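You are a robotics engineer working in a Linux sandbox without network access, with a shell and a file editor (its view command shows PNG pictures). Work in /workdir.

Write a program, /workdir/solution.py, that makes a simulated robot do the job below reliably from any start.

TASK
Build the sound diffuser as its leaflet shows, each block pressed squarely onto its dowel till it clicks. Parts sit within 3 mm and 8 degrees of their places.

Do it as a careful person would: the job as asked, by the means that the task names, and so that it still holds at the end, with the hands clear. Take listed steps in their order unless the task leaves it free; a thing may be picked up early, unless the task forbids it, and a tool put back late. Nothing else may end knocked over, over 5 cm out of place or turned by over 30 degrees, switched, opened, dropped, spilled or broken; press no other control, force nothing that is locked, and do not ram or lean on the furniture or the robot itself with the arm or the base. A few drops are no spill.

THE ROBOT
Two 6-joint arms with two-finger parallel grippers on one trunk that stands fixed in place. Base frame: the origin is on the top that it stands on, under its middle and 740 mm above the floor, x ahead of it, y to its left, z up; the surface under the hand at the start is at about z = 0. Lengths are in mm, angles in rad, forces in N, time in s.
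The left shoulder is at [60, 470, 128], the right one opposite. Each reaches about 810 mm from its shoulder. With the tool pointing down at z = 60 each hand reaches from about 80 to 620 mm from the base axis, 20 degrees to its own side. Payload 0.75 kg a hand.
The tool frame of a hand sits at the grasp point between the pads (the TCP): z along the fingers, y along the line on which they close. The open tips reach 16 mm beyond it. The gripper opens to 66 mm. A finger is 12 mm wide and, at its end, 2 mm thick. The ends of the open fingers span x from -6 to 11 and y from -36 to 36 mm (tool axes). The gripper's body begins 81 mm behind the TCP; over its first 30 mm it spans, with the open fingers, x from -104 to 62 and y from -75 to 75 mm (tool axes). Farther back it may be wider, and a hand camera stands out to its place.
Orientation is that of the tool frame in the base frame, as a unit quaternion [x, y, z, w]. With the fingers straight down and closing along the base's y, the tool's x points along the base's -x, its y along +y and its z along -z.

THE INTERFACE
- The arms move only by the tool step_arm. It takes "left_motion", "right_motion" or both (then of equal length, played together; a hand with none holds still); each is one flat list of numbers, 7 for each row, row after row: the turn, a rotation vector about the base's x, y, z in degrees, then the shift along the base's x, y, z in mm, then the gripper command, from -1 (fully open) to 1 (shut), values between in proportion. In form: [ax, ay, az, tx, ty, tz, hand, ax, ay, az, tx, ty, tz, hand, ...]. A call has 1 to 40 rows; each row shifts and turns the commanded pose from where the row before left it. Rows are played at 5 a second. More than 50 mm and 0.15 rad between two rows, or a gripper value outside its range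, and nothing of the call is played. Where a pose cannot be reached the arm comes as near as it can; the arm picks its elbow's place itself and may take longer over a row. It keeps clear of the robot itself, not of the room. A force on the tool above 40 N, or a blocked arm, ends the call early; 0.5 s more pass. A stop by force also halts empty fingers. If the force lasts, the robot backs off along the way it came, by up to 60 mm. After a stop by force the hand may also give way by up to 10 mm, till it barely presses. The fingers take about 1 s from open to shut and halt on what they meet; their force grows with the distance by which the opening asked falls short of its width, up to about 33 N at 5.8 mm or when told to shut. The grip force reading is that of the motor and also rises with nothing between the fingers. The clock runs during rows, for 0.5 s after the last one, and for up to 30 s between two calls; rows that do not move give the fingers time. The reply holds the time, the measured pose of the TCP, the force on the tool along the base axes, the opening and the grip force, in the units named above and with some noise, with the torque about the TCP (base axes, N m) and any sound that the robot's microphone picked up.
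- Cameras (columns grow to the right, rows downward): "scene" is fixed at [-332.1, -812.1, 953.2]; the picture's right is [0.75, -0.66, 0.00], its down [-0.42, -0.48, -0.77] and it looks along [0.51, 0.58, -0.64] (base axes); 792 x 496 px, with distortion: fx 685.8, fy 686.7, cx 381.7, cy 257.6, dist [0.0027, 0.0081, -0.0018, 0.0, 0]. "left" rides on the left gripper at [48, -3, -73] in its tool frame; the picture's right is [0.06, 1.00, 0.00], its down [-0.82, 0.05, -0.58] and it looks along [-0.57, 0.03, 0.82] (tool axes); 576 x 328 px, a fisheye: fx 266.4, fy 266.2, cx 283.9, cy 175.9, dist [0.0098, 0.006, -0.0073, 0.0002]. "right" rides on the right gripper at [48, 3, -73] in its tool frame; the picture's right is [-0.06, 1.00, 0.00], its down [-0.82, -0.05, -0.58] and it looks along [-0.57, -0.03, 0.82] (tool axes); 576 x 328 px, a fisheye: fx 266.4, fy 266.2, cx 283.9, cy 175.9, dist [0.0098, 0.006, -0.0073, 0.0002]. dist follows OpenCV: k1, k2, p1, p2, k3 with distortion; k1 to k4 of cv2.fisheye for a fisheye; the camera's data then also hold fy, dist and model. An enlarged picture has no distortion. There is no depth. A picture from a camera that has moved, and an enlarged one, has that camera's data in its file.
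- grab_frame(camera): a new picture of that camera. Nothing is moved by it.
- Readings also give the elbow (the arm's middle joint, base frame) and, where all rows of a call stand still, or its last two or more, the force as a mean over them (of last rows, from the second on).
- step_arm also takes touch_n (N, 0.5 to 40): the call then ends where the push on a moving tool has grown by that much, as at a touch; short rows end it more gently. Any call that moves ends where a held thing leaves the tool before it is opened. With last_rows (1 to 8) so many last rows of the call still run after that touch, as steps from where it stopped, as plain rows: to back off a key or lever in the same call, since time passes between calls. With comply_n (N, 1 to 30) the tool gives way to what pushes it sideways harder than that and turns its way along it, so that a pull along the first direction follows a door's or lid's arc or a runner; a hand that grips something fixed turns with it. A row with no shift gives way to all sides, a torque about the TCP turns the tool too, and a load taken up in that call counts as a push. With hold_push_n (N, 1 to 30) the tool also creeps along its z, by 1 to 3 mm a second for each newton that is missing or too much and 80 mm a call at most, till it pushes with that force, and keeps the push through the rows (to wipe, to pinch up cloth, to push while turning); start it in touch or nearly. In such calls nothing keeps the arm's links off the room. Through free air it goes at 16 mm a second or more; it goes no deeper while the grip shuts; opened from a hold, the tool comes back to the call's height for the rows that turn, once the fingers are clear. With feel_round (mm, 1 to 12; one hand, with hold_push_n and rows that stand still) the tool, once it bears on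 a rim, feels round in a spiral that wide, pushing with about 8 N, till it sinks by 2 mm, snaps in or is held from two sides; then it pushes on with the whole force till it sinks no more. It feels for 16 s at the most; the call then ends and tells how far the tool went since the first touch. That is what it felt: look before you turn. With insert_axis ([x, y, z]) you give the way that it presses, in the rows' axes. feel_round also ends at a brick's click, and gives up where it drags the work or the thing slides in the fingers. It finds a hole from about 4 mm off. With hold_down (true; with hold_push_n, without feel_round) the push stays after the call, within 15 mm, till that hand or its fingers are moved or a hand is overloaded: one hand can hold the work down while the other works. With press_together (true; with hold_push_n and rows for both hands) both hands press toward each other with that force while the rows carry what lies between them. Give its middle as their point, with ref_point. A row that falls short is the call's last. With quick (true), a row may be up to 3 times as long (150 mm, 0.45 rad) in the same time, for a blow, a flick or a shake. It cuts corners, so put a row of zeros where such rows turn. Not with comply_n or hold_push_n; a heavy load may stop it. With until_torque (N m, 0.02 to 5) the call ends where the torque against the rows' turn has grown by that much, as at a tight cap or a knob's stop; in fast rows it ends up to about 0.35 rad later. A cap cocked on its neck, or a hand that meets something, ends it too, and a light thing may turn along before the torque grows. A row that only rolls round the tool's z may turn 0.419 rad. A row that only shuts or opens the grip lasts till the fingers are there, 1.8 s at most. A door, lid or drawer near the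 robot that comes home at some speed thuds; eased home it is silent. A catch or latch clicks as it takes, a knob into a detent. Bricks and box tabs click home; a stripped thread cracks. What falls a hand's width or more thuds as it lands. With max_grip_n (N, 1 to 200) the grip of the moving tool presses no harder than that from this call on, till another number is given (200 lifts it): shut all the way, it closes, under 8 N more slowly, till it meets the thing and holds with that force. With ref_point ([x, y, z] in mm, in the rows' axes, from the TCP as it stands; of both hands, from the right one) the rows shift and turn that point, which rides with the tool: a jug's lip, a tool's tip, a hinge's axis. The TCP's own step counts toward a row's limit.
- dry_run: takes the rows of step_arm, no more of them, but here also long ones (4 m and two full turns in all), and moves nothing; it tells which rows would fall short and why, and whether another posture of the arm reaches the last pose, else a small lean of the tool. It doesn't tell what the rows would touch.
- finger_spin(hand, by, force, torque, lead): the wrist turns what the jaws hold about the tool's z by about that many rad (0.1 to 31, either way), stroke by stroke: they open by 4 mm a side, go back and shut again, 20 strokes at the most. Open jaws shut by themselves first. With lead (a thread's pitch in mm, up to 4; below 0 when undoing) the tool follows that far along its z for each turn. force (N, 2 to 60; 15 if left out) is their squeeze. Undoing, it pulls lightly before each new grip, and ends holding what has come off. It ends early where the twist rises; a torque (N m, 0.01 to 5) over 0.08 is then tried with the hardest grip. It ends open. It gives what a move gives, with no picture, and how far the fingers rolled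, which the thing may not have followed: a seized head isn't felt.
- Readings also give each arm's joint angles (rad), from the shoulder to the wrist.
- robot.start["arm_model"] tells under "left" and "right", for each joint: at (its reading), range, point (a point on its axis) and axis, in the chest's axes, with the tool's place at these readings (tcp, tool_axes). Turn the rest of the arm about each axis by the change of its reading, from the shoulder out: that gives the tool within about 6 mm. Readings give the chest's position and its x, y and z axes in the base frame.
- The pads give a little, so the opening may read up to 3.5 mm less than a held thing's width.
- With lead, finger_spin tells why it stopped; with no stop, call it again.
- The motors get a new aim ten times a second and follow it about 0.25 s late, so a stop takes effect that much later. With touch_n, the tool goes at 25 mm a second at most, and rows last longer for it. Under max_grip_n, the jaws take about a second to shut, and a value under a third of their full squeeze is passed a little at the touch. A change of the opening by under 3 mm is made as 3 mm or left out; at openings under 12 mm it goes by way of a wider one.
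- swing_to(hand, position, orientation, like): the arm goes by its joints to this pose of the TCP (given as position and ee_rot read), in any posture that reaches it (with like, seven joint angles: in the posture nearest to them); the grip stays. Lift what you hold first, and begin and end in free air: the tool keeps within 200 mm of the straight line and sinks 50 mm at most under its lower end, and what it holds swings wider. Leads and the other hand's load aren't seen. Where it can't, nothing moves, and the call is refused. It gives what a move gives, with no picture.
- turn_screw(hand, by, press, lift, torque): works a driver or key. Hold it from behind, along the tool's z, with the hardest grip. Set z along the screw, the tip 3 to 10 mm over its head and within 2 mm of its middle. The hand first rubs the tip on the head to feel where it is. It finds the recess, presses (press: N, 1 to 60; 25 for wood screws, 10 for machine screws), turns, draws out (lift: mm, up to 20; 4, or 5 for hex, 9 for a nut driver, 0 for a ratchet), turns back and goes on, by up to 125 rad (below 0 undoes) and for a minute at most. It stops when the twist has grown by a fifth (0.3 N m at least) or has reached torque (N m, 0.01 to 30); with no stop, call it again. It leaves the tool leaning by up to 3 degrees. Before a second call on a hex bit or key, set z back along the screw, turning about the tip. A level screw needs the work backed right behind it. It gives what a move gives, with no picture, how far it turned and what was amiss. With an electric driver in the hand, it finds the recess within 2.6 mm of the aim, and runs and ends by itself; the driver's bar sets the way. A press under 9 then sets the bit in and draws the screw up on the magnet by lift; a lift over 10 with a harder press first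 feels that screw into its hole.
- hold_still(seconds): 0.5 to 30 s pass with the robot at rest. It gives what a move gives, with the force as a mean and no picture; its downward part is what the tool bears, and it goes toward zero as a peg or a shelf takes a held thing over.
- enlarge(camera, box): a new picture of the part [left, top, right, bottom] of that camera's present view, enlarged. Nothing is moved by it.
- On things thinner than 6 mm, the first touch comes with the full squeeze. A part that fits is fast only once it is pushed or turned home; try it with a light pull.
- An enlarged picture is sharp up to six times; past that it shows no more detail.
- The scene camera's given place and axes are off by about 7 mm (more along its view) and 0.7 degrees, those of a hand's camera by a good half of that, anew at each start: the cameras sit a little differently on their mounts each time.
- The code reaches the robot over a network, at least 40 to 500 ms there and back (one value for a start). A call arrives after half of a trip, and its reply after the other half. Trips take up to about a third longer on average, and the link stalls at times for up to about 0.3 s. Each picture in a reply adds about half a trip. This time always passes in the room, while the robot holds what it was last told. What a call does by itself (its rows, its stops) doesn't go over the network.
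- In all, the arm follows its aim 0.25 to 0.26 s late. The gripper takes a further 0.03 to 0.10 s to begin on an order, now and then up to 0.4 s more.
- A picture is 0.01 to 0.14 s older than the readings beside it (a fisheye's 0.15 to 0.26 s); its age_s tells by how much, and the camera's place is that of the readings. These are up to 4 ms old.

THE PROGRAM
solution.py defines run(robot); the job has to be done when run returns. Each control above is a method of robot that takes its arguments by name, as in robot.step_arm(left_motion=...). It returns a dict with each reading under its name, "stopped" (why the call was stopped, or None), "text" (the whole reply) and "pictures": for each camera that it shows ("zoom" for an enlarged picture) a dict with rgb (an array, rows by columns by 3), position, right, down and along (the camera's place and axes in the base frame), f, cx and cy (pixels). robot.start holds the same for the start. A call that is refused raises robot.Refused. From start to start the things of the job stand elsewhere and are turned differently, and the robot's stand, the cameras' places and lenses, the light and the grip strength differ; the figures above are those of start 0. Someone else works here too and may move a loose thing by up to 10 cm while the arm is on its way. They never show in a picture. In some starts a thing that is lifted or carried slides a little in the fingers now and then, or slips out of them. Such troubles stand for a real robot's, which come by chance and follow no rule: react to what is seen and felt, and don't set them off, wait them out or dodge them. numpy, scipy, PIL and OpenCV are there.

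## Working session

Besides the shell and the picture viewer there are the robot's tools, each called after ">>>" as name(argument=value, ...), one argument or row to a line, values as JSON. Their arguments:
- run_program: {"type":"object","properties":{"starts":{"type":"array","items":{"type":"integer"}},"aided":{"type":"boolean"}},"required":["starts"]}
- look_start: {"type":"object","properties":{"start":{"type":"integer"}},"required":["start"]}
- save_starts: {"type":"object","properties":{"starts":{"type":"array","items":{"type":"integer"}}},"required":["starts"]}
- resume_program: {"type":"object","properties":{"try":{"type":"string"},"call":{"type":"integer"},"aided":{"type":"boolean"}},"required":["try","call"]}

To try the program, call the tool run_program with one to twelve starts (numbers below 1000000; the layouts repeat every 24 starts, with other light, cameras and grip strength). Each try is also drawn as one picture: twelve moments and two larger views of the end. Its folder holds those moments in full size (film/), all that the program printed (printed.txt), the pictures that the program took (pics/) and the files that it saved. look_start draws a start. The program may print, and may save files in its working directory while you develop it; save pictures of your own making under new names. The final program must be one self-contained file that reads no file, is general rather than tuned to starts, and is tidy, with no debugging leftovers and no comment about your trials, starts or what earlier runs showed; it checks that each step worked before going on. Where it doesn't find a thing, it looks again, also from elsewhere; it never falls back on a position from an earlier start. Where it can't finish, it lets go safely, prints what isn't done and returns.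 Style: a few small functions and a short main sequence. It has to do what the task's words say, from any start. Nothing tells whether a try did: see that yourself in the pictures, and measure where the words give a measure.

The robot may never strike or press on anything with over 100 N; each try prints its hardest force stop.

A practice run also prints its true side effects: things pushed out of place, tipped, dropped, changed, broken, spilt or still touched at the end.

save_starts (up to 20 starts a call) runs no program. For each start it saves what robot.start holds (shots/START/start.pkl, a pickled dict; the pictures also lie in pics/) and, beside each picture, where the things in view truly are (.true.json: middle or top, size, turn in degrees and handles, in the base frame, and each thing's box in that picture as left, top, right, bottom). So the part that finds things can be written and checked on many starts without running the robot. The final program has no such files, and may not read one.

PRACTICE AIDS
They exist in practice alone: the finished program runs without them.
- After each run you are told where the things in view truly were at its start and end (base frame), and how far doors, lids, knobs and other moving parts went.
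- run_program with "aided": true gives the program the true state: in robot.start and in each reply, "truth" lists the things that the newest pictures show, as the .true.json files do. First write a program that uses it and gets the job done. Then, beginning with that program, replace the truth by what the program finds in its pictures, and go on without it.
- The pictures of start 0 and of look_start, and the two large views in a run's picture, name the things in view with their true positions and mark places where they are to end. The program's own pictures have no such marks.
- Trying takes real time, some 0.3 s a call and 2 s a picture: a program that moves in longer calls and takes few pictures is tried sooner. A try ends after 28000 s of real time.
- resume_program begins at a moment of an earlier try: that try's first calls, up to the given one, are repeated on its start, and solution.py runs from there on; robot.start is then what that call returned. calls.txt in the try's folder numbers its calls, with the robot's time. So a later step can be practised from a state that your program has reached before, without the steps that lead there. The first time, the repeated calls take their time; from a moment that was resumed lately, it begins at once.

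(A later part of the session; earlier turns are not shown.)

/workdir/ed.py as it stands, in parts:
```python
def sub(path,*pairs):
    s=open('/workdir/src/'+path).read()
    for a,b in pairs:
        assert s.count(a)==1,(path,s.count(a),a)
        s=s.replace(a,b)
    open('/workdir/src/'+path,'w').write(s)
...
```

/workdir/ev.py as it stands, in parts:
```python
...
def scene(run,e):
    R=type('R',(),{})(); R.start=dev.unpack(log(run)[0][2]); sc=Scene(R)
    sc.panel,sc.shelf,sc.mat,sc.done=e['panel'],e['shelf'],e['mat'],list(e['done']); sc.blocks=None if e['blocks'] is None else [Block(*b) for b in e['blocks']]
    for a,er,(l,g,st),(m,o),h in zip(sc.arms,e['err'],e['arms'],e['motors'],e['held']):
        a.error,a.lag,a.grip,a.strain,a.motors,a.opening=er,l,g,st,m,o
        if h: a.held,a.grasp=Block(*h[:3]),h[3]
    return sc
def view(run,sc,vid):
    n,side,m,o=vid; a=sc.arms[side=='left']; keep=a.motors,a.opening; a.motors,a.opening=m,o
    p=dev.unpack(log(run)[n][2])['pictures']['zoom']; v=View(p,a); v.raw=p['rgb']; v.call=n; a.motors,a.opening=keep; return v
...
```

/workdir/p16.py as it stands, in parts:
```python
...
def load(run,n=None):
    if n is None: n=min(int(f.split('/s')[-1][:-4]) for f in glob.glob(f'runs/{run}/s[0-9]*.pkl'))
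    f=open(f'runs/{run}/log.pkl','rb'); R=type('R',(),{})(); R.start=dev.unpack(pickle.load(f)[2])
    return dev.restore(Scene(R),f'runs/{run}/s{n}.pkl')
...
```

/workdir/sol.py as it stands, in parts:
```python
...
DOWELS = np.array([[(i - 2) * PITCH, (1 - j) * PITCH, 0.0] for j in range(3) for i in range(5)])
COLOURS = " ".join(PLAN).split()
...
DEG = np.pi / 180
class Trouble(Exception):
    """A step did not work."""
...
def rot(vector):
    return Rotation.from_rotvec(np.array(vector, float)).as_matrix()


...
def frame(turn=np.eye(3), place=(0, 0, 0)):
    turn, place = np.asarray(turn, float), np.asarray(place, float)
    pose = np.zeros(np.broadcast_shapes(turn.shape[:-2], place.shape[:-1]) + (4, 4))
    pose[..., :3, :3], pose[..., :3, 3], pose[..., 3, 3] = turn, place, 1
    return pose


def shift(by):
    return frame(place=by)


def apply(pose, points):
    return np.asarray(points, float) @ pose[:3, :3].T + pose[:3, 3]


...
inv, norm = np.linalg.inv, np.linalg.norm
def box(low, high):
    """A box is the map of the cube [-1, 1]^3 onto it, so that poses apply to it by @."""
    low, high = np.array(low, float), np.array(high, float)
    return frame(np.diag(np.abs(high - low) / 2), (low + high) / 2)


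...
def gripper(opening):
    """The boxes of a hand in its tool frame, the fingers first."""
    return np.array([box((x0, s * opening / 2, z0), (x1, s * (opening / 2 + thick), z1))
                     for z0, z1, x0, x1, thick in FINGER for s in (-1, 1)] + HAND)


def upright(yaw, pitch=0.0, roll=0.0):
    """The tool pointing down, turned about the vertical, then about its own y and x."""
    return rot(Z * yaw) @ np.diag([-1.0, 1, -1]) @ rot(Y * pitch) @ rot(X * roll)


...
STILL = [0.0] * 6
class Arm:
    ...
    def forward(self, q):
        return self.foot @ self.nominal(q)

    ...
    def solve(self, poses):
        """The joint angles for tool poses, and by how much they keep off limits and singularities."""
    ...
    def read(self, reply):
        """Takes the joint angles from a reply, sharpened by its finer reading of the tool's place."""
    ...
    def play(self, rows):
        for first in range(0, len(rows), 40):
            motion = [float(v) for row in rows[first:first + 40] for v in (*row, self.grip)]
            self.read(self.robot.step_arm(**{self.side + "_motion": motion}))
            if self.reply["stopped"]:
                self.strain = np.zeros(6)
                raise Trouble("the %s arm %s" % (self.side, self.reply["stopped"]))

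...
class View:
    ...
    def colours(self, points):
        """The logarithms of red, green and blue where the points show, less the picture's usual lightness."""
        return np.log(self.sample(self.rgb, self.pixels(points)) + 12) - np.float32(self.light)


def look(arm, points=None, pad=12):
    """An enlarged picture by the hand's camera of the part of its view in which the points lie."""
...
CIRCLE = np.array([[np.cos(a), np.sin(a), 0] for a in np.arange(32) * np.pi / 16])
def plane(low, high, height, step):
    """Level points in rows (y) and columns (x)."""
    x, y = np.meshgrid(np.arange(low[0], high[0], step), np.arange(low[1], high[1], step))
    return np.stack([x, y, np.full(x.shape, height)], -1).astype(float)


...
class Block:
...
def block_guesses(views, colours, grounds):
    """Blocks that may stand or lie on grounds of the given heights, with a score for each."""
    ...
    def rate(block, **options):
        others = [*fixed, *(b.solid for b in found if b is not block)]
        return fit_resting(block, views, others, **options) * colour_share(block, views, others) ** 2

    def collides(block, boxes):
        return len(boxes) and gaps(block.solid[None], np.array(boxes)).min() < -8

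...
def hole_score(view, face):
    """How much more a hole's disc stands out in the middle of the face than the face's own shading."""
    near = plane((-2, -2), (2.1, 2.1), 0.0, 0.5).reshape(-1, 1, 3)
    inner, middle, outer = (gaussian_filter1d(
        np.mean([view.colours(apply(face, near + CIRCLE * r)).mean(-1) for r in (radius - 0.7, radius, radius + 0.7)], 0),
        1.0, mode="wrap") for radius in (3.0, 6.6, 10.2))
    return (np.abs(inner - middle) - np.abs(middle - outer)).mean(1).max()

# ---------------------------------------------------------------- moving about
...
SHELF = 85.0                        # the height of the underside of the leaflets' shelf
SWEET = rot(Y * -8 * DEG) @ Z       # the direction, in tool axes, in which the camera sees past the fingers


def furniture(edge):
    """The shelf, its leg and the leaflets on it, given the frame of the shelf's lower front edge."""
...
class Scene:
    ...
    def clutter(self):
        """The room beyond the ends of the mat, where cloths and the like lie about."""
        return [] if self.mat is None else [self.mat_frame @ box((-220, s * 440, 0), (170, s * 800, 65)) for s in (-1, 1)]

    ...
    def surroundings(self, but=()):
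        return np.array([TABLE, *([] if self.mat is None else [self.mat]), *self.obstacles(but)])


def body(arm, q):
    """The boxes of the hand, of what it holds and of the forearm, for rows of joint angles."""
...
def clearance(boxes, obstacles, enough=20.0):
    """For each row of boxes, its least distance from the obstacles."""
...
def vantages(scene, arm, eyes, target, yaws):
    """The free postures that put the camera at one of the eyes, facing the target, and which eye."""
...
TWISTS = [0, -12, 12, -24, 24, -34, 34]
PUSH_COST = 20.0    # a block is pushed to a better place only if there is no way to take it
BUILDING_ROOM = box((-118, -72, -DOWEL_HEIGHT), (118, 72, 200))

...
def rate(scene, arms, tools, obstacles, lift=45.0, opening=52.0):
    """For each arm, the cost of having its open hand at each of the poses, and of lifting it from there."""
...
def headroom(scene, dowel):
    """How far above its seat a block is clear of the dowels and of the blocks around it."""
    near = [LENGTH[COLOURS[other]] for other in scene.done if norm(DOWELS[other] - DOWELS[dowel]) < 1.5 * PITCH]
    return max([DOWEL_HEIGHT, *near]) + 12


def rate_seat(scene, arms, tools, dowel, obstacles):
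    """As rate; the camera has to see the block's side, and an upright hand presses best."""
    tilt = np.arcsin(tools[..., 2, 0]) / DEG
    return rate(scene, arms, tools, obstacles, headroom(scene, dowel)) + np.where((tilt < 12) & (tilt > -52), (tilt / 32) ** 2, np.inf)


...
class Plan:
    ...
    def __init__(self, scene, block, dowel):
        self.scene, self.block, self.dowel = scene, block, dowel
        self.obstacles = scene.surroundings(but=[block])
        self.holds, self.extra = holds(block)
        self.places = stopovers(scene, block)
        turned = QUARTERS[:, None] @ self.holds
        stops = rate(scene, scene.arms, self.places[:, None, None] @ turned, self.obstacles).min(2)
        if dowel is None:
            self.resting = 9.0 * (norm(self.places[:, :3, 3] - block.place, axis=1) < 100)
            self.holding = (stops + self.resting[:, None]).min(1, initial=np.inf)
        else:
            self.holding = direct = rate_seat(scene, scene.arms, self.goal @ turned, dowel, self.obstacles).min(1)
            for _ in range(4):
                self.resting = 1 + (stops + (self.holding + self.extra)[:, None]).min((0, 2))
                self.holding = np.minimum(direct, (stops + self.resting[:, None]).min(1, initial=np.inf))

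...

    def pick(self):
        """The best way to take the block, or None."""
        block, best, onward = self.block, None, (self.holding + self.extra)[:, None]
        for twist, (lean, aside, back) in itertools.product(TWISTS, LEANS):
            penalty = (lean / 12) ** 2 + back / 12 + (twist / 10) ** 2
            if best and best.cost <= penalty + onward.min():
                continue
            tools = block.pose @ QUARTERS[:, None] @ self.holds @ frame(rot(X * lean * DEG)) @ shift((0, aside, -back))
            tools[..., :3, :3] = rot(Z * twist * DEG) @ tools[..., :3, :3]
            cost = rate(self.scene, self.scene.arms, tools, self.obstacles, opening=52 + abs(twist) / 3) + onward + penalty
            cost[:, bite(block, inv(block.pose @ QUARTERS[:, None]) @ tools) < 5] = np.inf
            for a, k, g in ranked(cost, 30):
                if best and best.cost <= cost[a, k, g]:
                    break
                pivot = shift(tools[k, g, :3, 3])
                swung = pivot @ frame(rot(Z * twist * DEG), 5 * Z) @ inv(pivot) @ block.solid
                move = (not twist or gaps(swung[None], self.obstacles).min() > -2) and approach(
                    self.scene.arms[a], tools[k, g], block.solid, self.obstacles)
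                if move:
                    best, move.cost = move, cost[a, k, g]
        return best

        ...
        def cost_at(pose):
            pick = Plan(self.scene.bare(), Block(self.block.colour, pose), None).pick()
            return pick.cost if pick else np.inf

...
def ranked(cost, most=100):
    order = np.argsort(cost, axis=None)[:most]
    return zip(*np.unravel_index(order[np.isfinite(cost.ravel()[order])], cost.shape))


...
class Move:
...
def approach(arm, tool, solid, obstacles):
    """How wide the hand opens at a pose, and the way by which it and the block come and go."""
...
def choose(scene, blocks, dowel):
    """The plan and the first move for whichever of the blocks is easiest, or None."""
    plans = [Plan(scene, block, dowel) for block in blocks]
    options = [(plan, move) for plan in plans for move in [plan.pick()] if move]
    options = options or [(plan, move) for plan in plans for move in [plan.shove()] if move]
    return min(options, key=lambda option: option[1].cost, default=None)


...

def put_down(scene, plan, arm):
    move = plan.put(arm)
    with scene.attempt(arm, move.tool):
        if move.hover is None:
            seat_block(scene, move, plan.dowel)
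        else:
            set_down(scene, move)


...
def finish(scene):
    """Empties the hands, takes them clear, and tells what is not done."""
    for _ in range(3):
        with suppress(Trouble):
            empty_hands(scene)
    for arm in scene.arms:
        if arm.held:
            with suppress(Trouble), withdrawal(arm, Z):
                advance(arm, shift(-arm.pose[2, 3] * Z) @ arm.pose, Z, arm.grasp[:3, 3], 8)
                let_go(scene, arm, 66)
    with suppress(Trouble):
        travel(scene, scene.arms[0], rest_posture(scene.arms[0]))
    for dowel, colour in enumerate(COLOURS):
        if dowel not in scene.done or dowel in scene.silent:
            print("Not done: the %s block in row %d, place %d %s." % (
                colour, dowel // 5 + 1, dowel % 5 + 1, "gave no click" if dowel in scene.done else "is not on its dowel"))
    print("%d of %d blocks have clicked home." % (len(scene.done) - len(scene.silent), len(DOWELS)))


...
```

```bash
cd /workdir; awk 'length>120{print FILENAME":"FNR": "length": "$0}' src/*.py; python3 -m pyflakes sol.py 2>&1 | head; python3 - <<'EOF'
import ast,re
s=open('/workdir/sol.py').read(); t=ast.parse(s)
names=[n.name for n in ast.walk(t) if isinstance(n,(ast.FunctionDef,ast.ClassDef))]+[x.id for n in t.body if isinstance(n,ast.Assign) for tg in n.targets for x in ast.walk(tg) if isinstance(x,ast.Name)]+[a.asname or a.name for n in t.body if isinstance(n,(ast.Import,ast.ImportFrom)) for a in n.names]
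print([n for n in names if len(re.findall(r'\b'+n+r'\b',s))<2])
print(sorted([(n.end_lineno-n.lineno+1,n.name) for n in ast.walk(t) if isinstance(n,ast.FunctionDef)])[::-1][:12])
EOF
grep -n "# ----" -B3 sol.py | head -60
```

```text
src/b_arm.py:143: 121:         count = int(12 * 1.2 * max(norm(steps[:, 3:], axis=1).max() / pace, norm(steps[:, :3], axis=1).max() / 0.14)) + 1
src/d_panel.py:37: 125:         inner, outer = (view.colours(apply(panel, dowel + near[:, None] + CIRCLE * r - 1.5 * Z))[..., 1] for r in (3.4, 4.6))
src/e_blocks.py:155: 128:     guesses = [b for score, b in block_guesses(views, sorted(set(wanted)), grounds) if score > least and not collides(b, fixed)]
src/e_blocks.py:175: 122:         np.mean([view.colours(apply(face, near + CIRCLE * r)).mean(-1) for r in (radius - 0.7, radius, radius + 0.7)], 0),
src/f_world.py:13: 121:     return [edge @ box((0, -1200, 0), (300, 1200, 17)), edge @ box((46, -1200, -SHELF), (300, 1200, 0)), edge @ leaflets]
src/f_world.py:57: 122:         return [] if self.mat is None else [self.mat_frame @ box((-220, s * 440, 0), (170, s * 800, 65)) for s in (-1, 1)]
src/f_world.py:133: 124:     obstacles = [*scene.surroundings(), *(zone for zone in scene.clutter() if clearance(body(arm, ends), [zone]).min() > 5)]
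src/f_world.py:134: 123:     lifts = np.array([(0, 0, 1), (-0.7, 0, 1), (0.6, 0, 1), (-0.3, 0.6, 1), (-1.2, 1, 1), (-1, 0, 0.1)]) * (1, arm.sign, 1)
src/g_survey.py:48: 122:     far, _ = vantages(scene, arm, np.array([(200, 430, 380), (400, 380, 380)]) * (1, arm.sign, 1), middle, (0, 0.7, -0.7))
src/h_plan.py:32: 123:     way, pads = tools[..., None, :3, 1], np.swapaxes(tools[..., :3, :] @ [[2.5] * 3, [0] * 3, [16, 8, 0], [1] * 3], -1, -2)
src/h_plan.py:50: 124:         alike = (norm(tools[:, :3, 3] - tool[:3, 3], axis=1) < 45) & (np.sum(tools[:, :3, :3] * tool[:3, :3], (1, 2)) > 2.8)
src/h_plan.py:66: 135:     return rate(scene, arms, tools, obstacles, headroom(scene, dowel)) + np.where((tilt < 12) & (tilt > -52), (tilt / 32) ** 2, np.inf)
src/h_plan.py:74: 134:     spots, obstacles = apply(scene.mat_frame, plane((-330, -385), (130, 390), 0.0, 22.0).reshape(-1, 3)), scene.obstacles(but=[block])
src/h_plan.py:121: 123:             cost = rate(self.scene, self.scene.arms, tools, self.obstacles, opening=52 + abs(twist) / 3) + onward + penalty
src/h_plan.py:151: 123:             tools = frame([upright(heading + yaw * DEG, pitch * DEG) for yaw in (-90, 90) for pitch in range(-45, 46, 15)],
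src/h_plan.py:154: 126:                     + rate(self.scene, self.scene.arms, path[:, None] @ tools @ shift(-60 * Z), self.obstacles, 0, 66)).max(1)
src/h_plan.py:157: 127:                     return Move(self.scene.arms[a], tools[i], -60 * tools[i, :3, 2], 0, PUSH_COST + cost[a, i], distance * way)
src/h_plan.py:166: 126:             tools, cost = np.r_[tools, seats], np.r_[cost, rate_seat(self.scene, [arm], seats, self.dowel, self.obstacles)[0]]
src/h_plan.py:185: 134:                 move = Move(arm, tool, None, 56) if home else approach(arm, tool, tool @ arm.grasp @ self.block.shape, self.obstacles)
src/h_plan.py:219: 121:         if (min(margin[best], hand.min()) > 1 and hand.min() > min(hand[0] - 1.5, 4) and load.min() > min(load[0], 0) - 1
src/h_plan.py:235: 122:     swept = np.array([shift(step) @ np.r_[move.tool @ gripper(move.opening), [plan.block.solid]] for plan, move in choices
src/h_plan.py:237: 125:     return [other for other in scene.blocks if choices and other not in blocks and clearance(swept, [other.solid]).min() < 8]
src/i_work.py:293: 121:     raise Trouble("the %s block for row %d, place %d will not go home" % (COLOURS[dowel], dowel // 5 + 1, dowel % 5 + 1))
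src/i_work.py:318: 122:                 colour, dowel // 5 + 1, dowel % 5 + 1, "gave no click" if dowel in scene.done else "is not on its dowel"))
python3.13: No module named pyflakes
[]
[(25, 'shove'), (25, 'find_dowels'), (25, 'calibrate'), (24, 'find_blocks'), (23, 'seat_block'), (23, 'lower_onto_dowel'), (23, 'learn_arm'), (22, 'solve'), (21, 'pick'), (20, 'press_again'), (20, 'fill'), (19, 'survey')]
29-    """A step did not work."""
30-
31-
32:# ---------------------------------------------------------------- geometry
--
122-    return rot(Z * yaw) @ np.diag([-1.0, 1, -1]) @ rot(Y * pitch) @ rot(X * roll)
123-
124-
125:# ---------------------------------------------------------------- arms
--
288-        self.grip = float(np.clip(1 - opening / 33, -1, 1))
289-        self.play([STILL] * 3)
290-
291:# ---------------------------------------------------------------- pictures
--
454-    return pose, float(weight.mean())
455-
456-
457:# ---------------------------------------------------------------- the panel
--
563-    return nudge(level, values[:6]), float(np.sqrt(np.mean(fit.fun ** 2)))
564-
565-
566:# ---------------------------------------------------------------- blocks
--
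740-        1.0, mode="wrap") for radius in (3.0, 6.6, 10.2))
741-    return (np.abs(inner - middle) - np.abs(middle - outer)).mean(1).max()
742-
743:# ---------------------------------------------------------------- moving about
--
921-    travel(scene, arm, q[0])
922-    return look(arm, points)
923-
924:# ---------------------------------------------------------------- getting to know the table
--
1060-                                    wanted, grounds, 0.07)
1061-
1062-
1063:# ---------------------------------------------------------------- close looks
--
1128-    if evidence < 0 or (not evidence and block.pose[2, 2] < -0.7):
1129-        block.pose = block.pose @ frame(rot(X * np.pi))
1130-
1131:# ---------------------------------------------------------------- planning
--
1375-    now, then = (choose(state, [block], None) for state in (scene.bare(), later))
1376-    return bool(now) and (not then or then[1].cost > now[1].cost + 4)
1377-
1378:# ---------------------------------------------------------------- handling
--
1592-    raise Trouble("the %s block has not clicked" % block.colour)
1593-
1594-
1595:# ---------------------------------------------------------------- the job
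```

```bash
cd /workdir; python3 - <<'EOF'
import sys; sys.path.insert(0,'/workdir')
from ed import *
sub('b_arm.py',("""        count = int(12 * 1.2 * max(norm(steps[:, 3:], axis=1).max() / pace, norm(steps[:, :3], axis=1).max() / 0.14)) + 1
""","""        turn, reach = norm(steps.reshape(-1, 2, 3), axis=2).max(0)
        count = int(1.2 * len(steps) * max(reach / pace, turn / 0.14)) + 1
"""),("self.play([STILL] * 3)\n","self.play([STILL] * 3)\n\n"))
sub('d_panel.py',("""        inner, outer = (view.colours(apply(panel, dowel + near[:, None] + CIRCLE * r - 1.5 * Z))[..., 1] for r in (3.4, 4.6))
""","""        middles = dowel + near[:, None] - 1.5 * Z
        inner, outer = (view.colours(apply(panel, middles + CIRCLE * radius))[..., 1] for radius in (3.4, 4.6))
"""))
sub('e_blocks.py',("""    guesses = [b for score, b in block_guesses(views, sorted(set(wanted)), grounds) if score > least and not collides(b, fixed)]
""","""    guesses = [block for score, block in block_guesses(views, sorted(set(wanted)), grounds)
               if score > least and not collides(block, fixed)]
"""),("""    near = plane((-2, -2), (2.1, 2.1), 0.0, 0.5).reshape(-1, 1, 3)
    inner, middle, outer = (gaussian_filter1d(
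        np.mean([view.colours(apply(face, near + CIRCLE * r)).mean(-1) for r in (radius - 0.7, radius, radius + 0.7)], 0),
        1.0, mode="wrap") for radius in (3.0, 6.6, 10.2))
    return (np.abs(inner - middle) - np.abs(middle - outer)).mean(1).max()
""","""    def ring(radius):
        circles = [view.colours(apply(face, near + CIRCLE * r)).mean(-1) for r in (radius - 0.7, radius, radius + 0.7)]
        return gaussian_filter1d(np.mean(circles, 0), 1.0, mode="wrap")

    near = plane((-2, -2), (2.1, 2.1), 0.0, 0.5).reshape(-1, 1, 3)
    inner, middle, outer = ring(3.0), ring(6.6), ring(10.2)
    return (np.abs(inner - middle) - np.abs(middle - outer)).mean(1).max()

"""))
sub('f_world.py',("""    return [edge @ box((0, -1200, 0), (300, 1200, 17)), edge @ box((46, -1200, -SHELF), (300, 1200, 0)), edge @ leaflets]
""","""    board, leg = box((0, -1200, 0), (300, 1200, 17)), box((46, -1200, -SHELF), (300, 1200, 0))
    return [edge @ board, edge @ leg, edge @ leaflets]
"""),("""        return [] if self.mat is None else [self.mat_frame @ box((-220, s * 440, 0), (170, s * 800, 65)) for s in (-1, 1)]
""","""        ends = () if self.mat is None else (-1, 1)
        return [self.mat_frame @ box((-220, end * 440, 0), (170, end * 800, 65)) for end in ends]
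"""),("""    obstacles = [*scene.surroundings(), *(zone for zone in scene.clutter() if clearance(body(arm, ends), [zone]).min() > 5)]
    lifts = np.array([(0, 0, 1), (-0.7, 0, 1), (0.6, 0, 1), (-0.3, 0.6, 1), (-1.2, 1, 1), (-1, 0, 0.1)]) * (1, arm.sign, 1)
    raised = [shift(by * lift) @ pose for pose in arm.forward(ends) for lift in lifts for by in (40, 90, 150)]
""","""    shunned = [zone for zone in scene.clutter() if clearance(body(arm, ends), [zone]).min() > 5]
    obstacles, lifts = [*scene.surroundings(), *shunned], LIFTS * (1, arm.sign, 1)
    raised = [shift(by * lift) @ pose for pose in arm.forward(ends) for lift in lifts for by in (40, 90, 150)]
"""),("""the camera sees past the fingers
""","""the camera sees past the fingers
# The directions in which the left hand may go round things.
LIFTS = np.array([(0, 0, 1), (-0.7, 0, 1), (0.6, 0, 1), (-0.3, 0.6, 1), (-1.2, 1, 1), (-1, 0, 0.1)])
"""),("    return look(arm, points)\n","    return look(arm, points)\n\n"))
sub('g_survey.py',("""    far, _ = vantages(scene, arm, np.array([(200, 430, 380), (400, 380, 380)]) * (1, arm.sign, 1), middle, (0, 0.7, -0.7))
""","""    far, _ = vantages(scene, arm, np.array([(200, 430 * arm.sign, 380), (400, 380 * arm.sign, 380)]), middle,
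                      (0, 0.7, -0.7))
"""),("block.pose = block.pose @ frame(rot(X * np.pi))\n","block.pose = block.pose @ frame(rot(X * np.pi))\n\n"))
sub('h_plan.py',("""    way, pads = tools[..., None, :3, 1], np.swapaxes(tools[..., :3, :] @ [[2.5] * 3, [0] * 3, [16, 8, 0], [1] * 3], -1, -2)
""","""    way = tools[..., None, :3, 1]
    pads = np.array([(2.5, 0, z, 1) for z in (16, 8, 0)]) @ np.swapaxes(tools[..., :3, :], -1, -2)
"""),("""        alike = (norm(tools[:, :3, 3] - tool[:3, 3], axis=1) < 45) & (np.sum(tools[:, :3, :3] * tool[:3, :3], (1, 2)) > 2.8)
        value += 1.5 * np.outer([arm is failed for arm in arms], alike)
""","""        near = norm(tools[:, :3, 3] - tool[:3, 3], axis=1) < 45
        alike = np.sum(tools[:, :3, :3] * tool[:3, :3], (1, 2)) > 2.8
        value += 1.5 * np.outer([arm is failed for arm in arms], near & alike)
"""),("""    return rate(scene, arms, tools, obstacles, headroom(scene, dowel)) + np.where((tilt < 12) & (tilt > -52), (tilt / 32) ** 2, np.inf)
""","""    leaning = np.where((tilt < 12) & (tilt > -52), (tilt / 32) ** 2, np.inf)
    return rate(scene, arms, tools, obstacles, headroom(scene, dowel)) + leaning
"""),("""    spots, obstacles = apply(scene.mat_frame, plane((-330, -385), (130, 390), 0.0, 22.0).reshape(-1, 3)), scene.obstacles(but=[block])
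""","""    obstacles = scene.obstacles(but=[block])
    spots = apply(scene.mat_frame, plane((-330, -385), (130, 390), 0.0, 22.0).reshape(-1, 3))
"""),("""            cost = rate(self.scene, self.scene.arms, tools, self.obstacles, opening=52 + abs(twist) / 3) + onward + penalty
""","""            cost = self.rate(tools, opening=52 + abs(twist) / 3) + onward + penalty
"""),("""        stops = rate(scene, scene.arms, self.places[:, None, None] @ turned, self.obstacles).min(2)
""","""        stops = self.rate(self.places[:, None, None] @ turned).min(2)
"""),("""    def pick(self):
""","""    def rate(self, tools, **options):
        return rate(self.scene, self.scene.arms, tools, self.obstacles, **options)

    def pick(self):
"""),("""            tools = frame([upright(heading + yaw * DEG, pitch * DEG) for yaw in (-90, 90) for pitch in range(-45, 46, 15)],
                          spot - 20 * way) @ shift(4 * Z)
            cost = (rate(self.scene, self.scene.arms, path[:, None] @ tools, self.obstacles, opening=0)
                    + rate(self.scene, self.scene.arms, path[:, None] @ tools @ shift(-60 * Z), self.obstacles, 0, 66)).max(1)
            for a, i in ranked(cost, 1):
                if cost_at(poses[-1]) < 8:
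                    return Move(self.scene.arms[a], tools[i], -60 * tools[i, :3, 2], 0, PUSH_COST + cost[a, i], distance * way)
""","""            turns = [upright(heading + yaw * DEG, pitch * DEG) for yaw in (-90, 90) for pitch in range(-45, 46, 15)]
            tools = path[:, None] @ frame(turns, spot - 20 * way) @ shift(4 * Z)
            cost = (self.rate(tools, opening=0) + self.rate(tools @ shift(-60 * Z), lift=0, opening=66)).max(1)
            for a, i in ranked(cost, 1):
                if cost_at(poses[-1]) < 8:
                    return Move(self.scene.arms[a], tools[0, i], -60 * tools[0, i, :3, 2], 0, cost[a, i], distance * way)
"""),("PUSH_COST = 20.0    # a block is pushed to a better place only if there is no way to take it\n",""),
("""            tools, cost = np.r_[tools, seats], np.r_[cost, rate_seat(self.scene, [arm], seats, self.dowel, self.obstacles)[0]]
""","""            tools = np.r_[tools, seats]
            cost = np.r_[cost, rate_seat(self.scene, [arm], seats, self.dowel, self.obstacles)[0]]
"""),("""                move = Move(arm, tool, None, 56) if home else approach(arm, tool, tool @ arm.grasp @ self.block.shape, self.obstacles)
""","""                solid = tool @ arm.grasp @ self.block.shape
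                move = Move(arm, tool, None, 56) if home else approach(arm, tool, solid, self.obstacles)
"""),("""        if (min(margin[best], hand.min()) > 1 and hand.min() > min(hand[0] - 1.5, 4) and load.min() > min(load[0], 0) - 1
                and load[-1] > 0 and arm.solve(steps @ tool)[1].min() > 0):
""","""        hand_free = min(margin[best], hand.min()) > 1 and hand.min() > min(hand[0] - 1.5, 4)
        load_free = load.min() > min(load[0], 0) - 1 and load[-1] > 0
        if hand_free and load_free and arm.solve(steps @ tool)[1].min() > 0:
"""),("""    swept = np.array([shift(step) @ np.r_[move.tool @ gripper(move.opening), [plan.block.solid]] for plan, move in choices
                      for end in (move.hover, move.slide) for step in np.linspace(0, end, 5)])
    return [other for other in scene.blocks if choices and other not in blocks and clearance(swept, [other.solid]).min() < 8]
""","""    swept = np.array([shift(step) @ np.r_[move.tool @ gripper(move.opening), [plan.block.solid]]
                      for plan, move in choices for end in (move.hover, move.slide) for step in np.linspace(0, end, 5)])
    return [other for other in scene.blocks
            if choices and other not in blocks and clearance(swept, [other.solid]).min() < 8]
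"""),("""    return bool(now) and (not then or then[1].cost > now[1].cost + 4)
""","""    return bool(now) and (not then or np.any(then[1].slide) or then[1].cost > now[1].cost + 4)

"""),('''    """The plan and the first move for whichever of the blocks is easiest, or None."""''','''    """The plan and the first move for whichever of the blocks is easiest, or None. A push is the last resort."""'''))
sub('i_work.py',("""    raise Trouble("the %s block for row %d, place %d will not go home" % (COLOURS[dowel], dowel // 5 + 1, dowel % 5 + 1))
""","""    raise Trouble(name(dowel) + " will not go home")
"""),("""    for dowel, colour in enumerate(COLOURS):
        if dowel not in scene.done or dowel in scene.silent:
            print("Not done: the %s block in row %d, place %d %s." % (
                colour, dowel // 5 + 1, dowel % 5 + 1, "gave no click" if dowel in scene.done else "is not on its dowel"))
""","""    for dowel in range(len(DOWELS)):
        if dowel not in scene.done or dowel in scene.silent:
            print("Not done:", name(dowel), "gave no click." if dowel in scene.done else "is not on its dowel.")
"""),("""def put_down(""","""def name(dowel):
    return "the %s block for row %d, place %d" % (COLOURS[dowel], dowel // 5 + 1, dowel % 5 + 1)


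def put_down("""))
EOF
./build.sh; awk 'length>120{print FILENAME":"FNR": "length": "$0}' src/*.py; grep -n "name" sol.py | head; python3 p16.py 024_start41:80 025_start41:136 019_start54
```

```text
src/h_plan.py:162: 121:                     return Move(self.scene.arms[a], tools[0, i], -60 * tools[0, i, :3, 2], 0, cost[a, i], distance * way)
441:    return np.array(list(itertools.product(*(ranges.get(name, [0.0]) for name in ("rx", "ry", "rz", "x", "y", "z")))))
1621:def name(dowel):
1697:    raise Trouble(name(dowel) + " will not go home")
1721:            print("Not done:", name(dowel), "gave no click." if dowel in scene.done else "is not on its dowel.")
024_start41:80 0 43s Ub |w5 Rbl15~18(5)>15 Ls0>0 |w11 Ls0>0 |w3 Rs-30>-30 |y1 Rs0>0 |y12 Rs0>0 |y9 Rs0>0 |t10 Ll15>-75 Ls0>0 |t7 Rl15>-75 Rs0>0 |t4 Rl15>-75 Rs0>0 |r0 Ll30>-60 Ls-15>-15 |r8 Rl0~12(4)>0 Ll30>-60 Rs0>0 |r14 Ll15>-75 Rs0>0 |b6 Ll15>-75 Rs-15>-15 |b2 Ll-15>-15 Ll45>-45 Rs-15>-15 |b13 Rl0>0 Rl45>-45 Rs0>0
025_start41:136 1 71s |w5 Ls0>0 |w11 Ls-15>-15 |w3 Rs-30>-30 |y1 Rs0>0 |y12 Rs0>0 |y9 Rs0>0 |t10 Ll15>-75 Ls0>0 |t7 Rl15>-75 Rs0>0 |t4 Rl15>-75 Rs0>0 |r0 Ll30>-60 Ls-15>-15 |r8 Rl0~12(4)>0 Rl45>-45 Rs0>0 |r14 Ll15>-75 Rs0>0 |b6 Ll15>-75 Rs-15>-15 |b2 Ll-15>-15 Ll45>-45 Rs-15>-15 |b13 **no black block is in sight and in reach**
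019_start54 0 38s Ut |w3 Ltl30~12(4)>30 Ls0>0 Rs0>0 |w11 Ls0>0 |w5 Ls0>0 |y1 Rs0>0 Ls0>0 |y12 Rs0>0 |y9 Rs0>0 |t7 Ll30>-60 Ls-15>-15 |t4 Rl30>-60 Rs0>0 |t10 Ll-30>-30 Ll45>-45 Ls0>0 |r8 Rl-30>60 Rs0>0 |r0 Ll15>-75 Ls0>0 |r14 Ll30>-60 Rs0>0 |b2 Rs-30>-30 |b6 Ll-15>75 Ls-15>-15 |b13 Ll30>-60 Rs0>0
```

```bash
cd /workdir; python3 - <<'EOF'
import sys; sys.path.insert(0,'/workdir')
from ed import *
sub('h_plan.py',("""                if cost_at(poses[-1]) < 8:
                    return Move(self.scene.arms[a], tools[0, i], -60 * tools[0, i, :3, 2], 0, cost[a, i], distance * way)
""","""                if cost_at(poses[-1]) < 8:
                    tool = tools[0, i]
                    return Move(self.scene.arms[a], tool, -60 * tool[:3, 2], 0, cost[a, i], distance * way)
"""))
EOF
./build.sh; cp sol.py solution.py; cp sol.py sol027.py; rm -rf src_027; cp -r src src_027; python3 -c "import solution"; df -h /workdir | tail -1
```

```text
/dev/vda        252G  7.2G   74G   9% /
```

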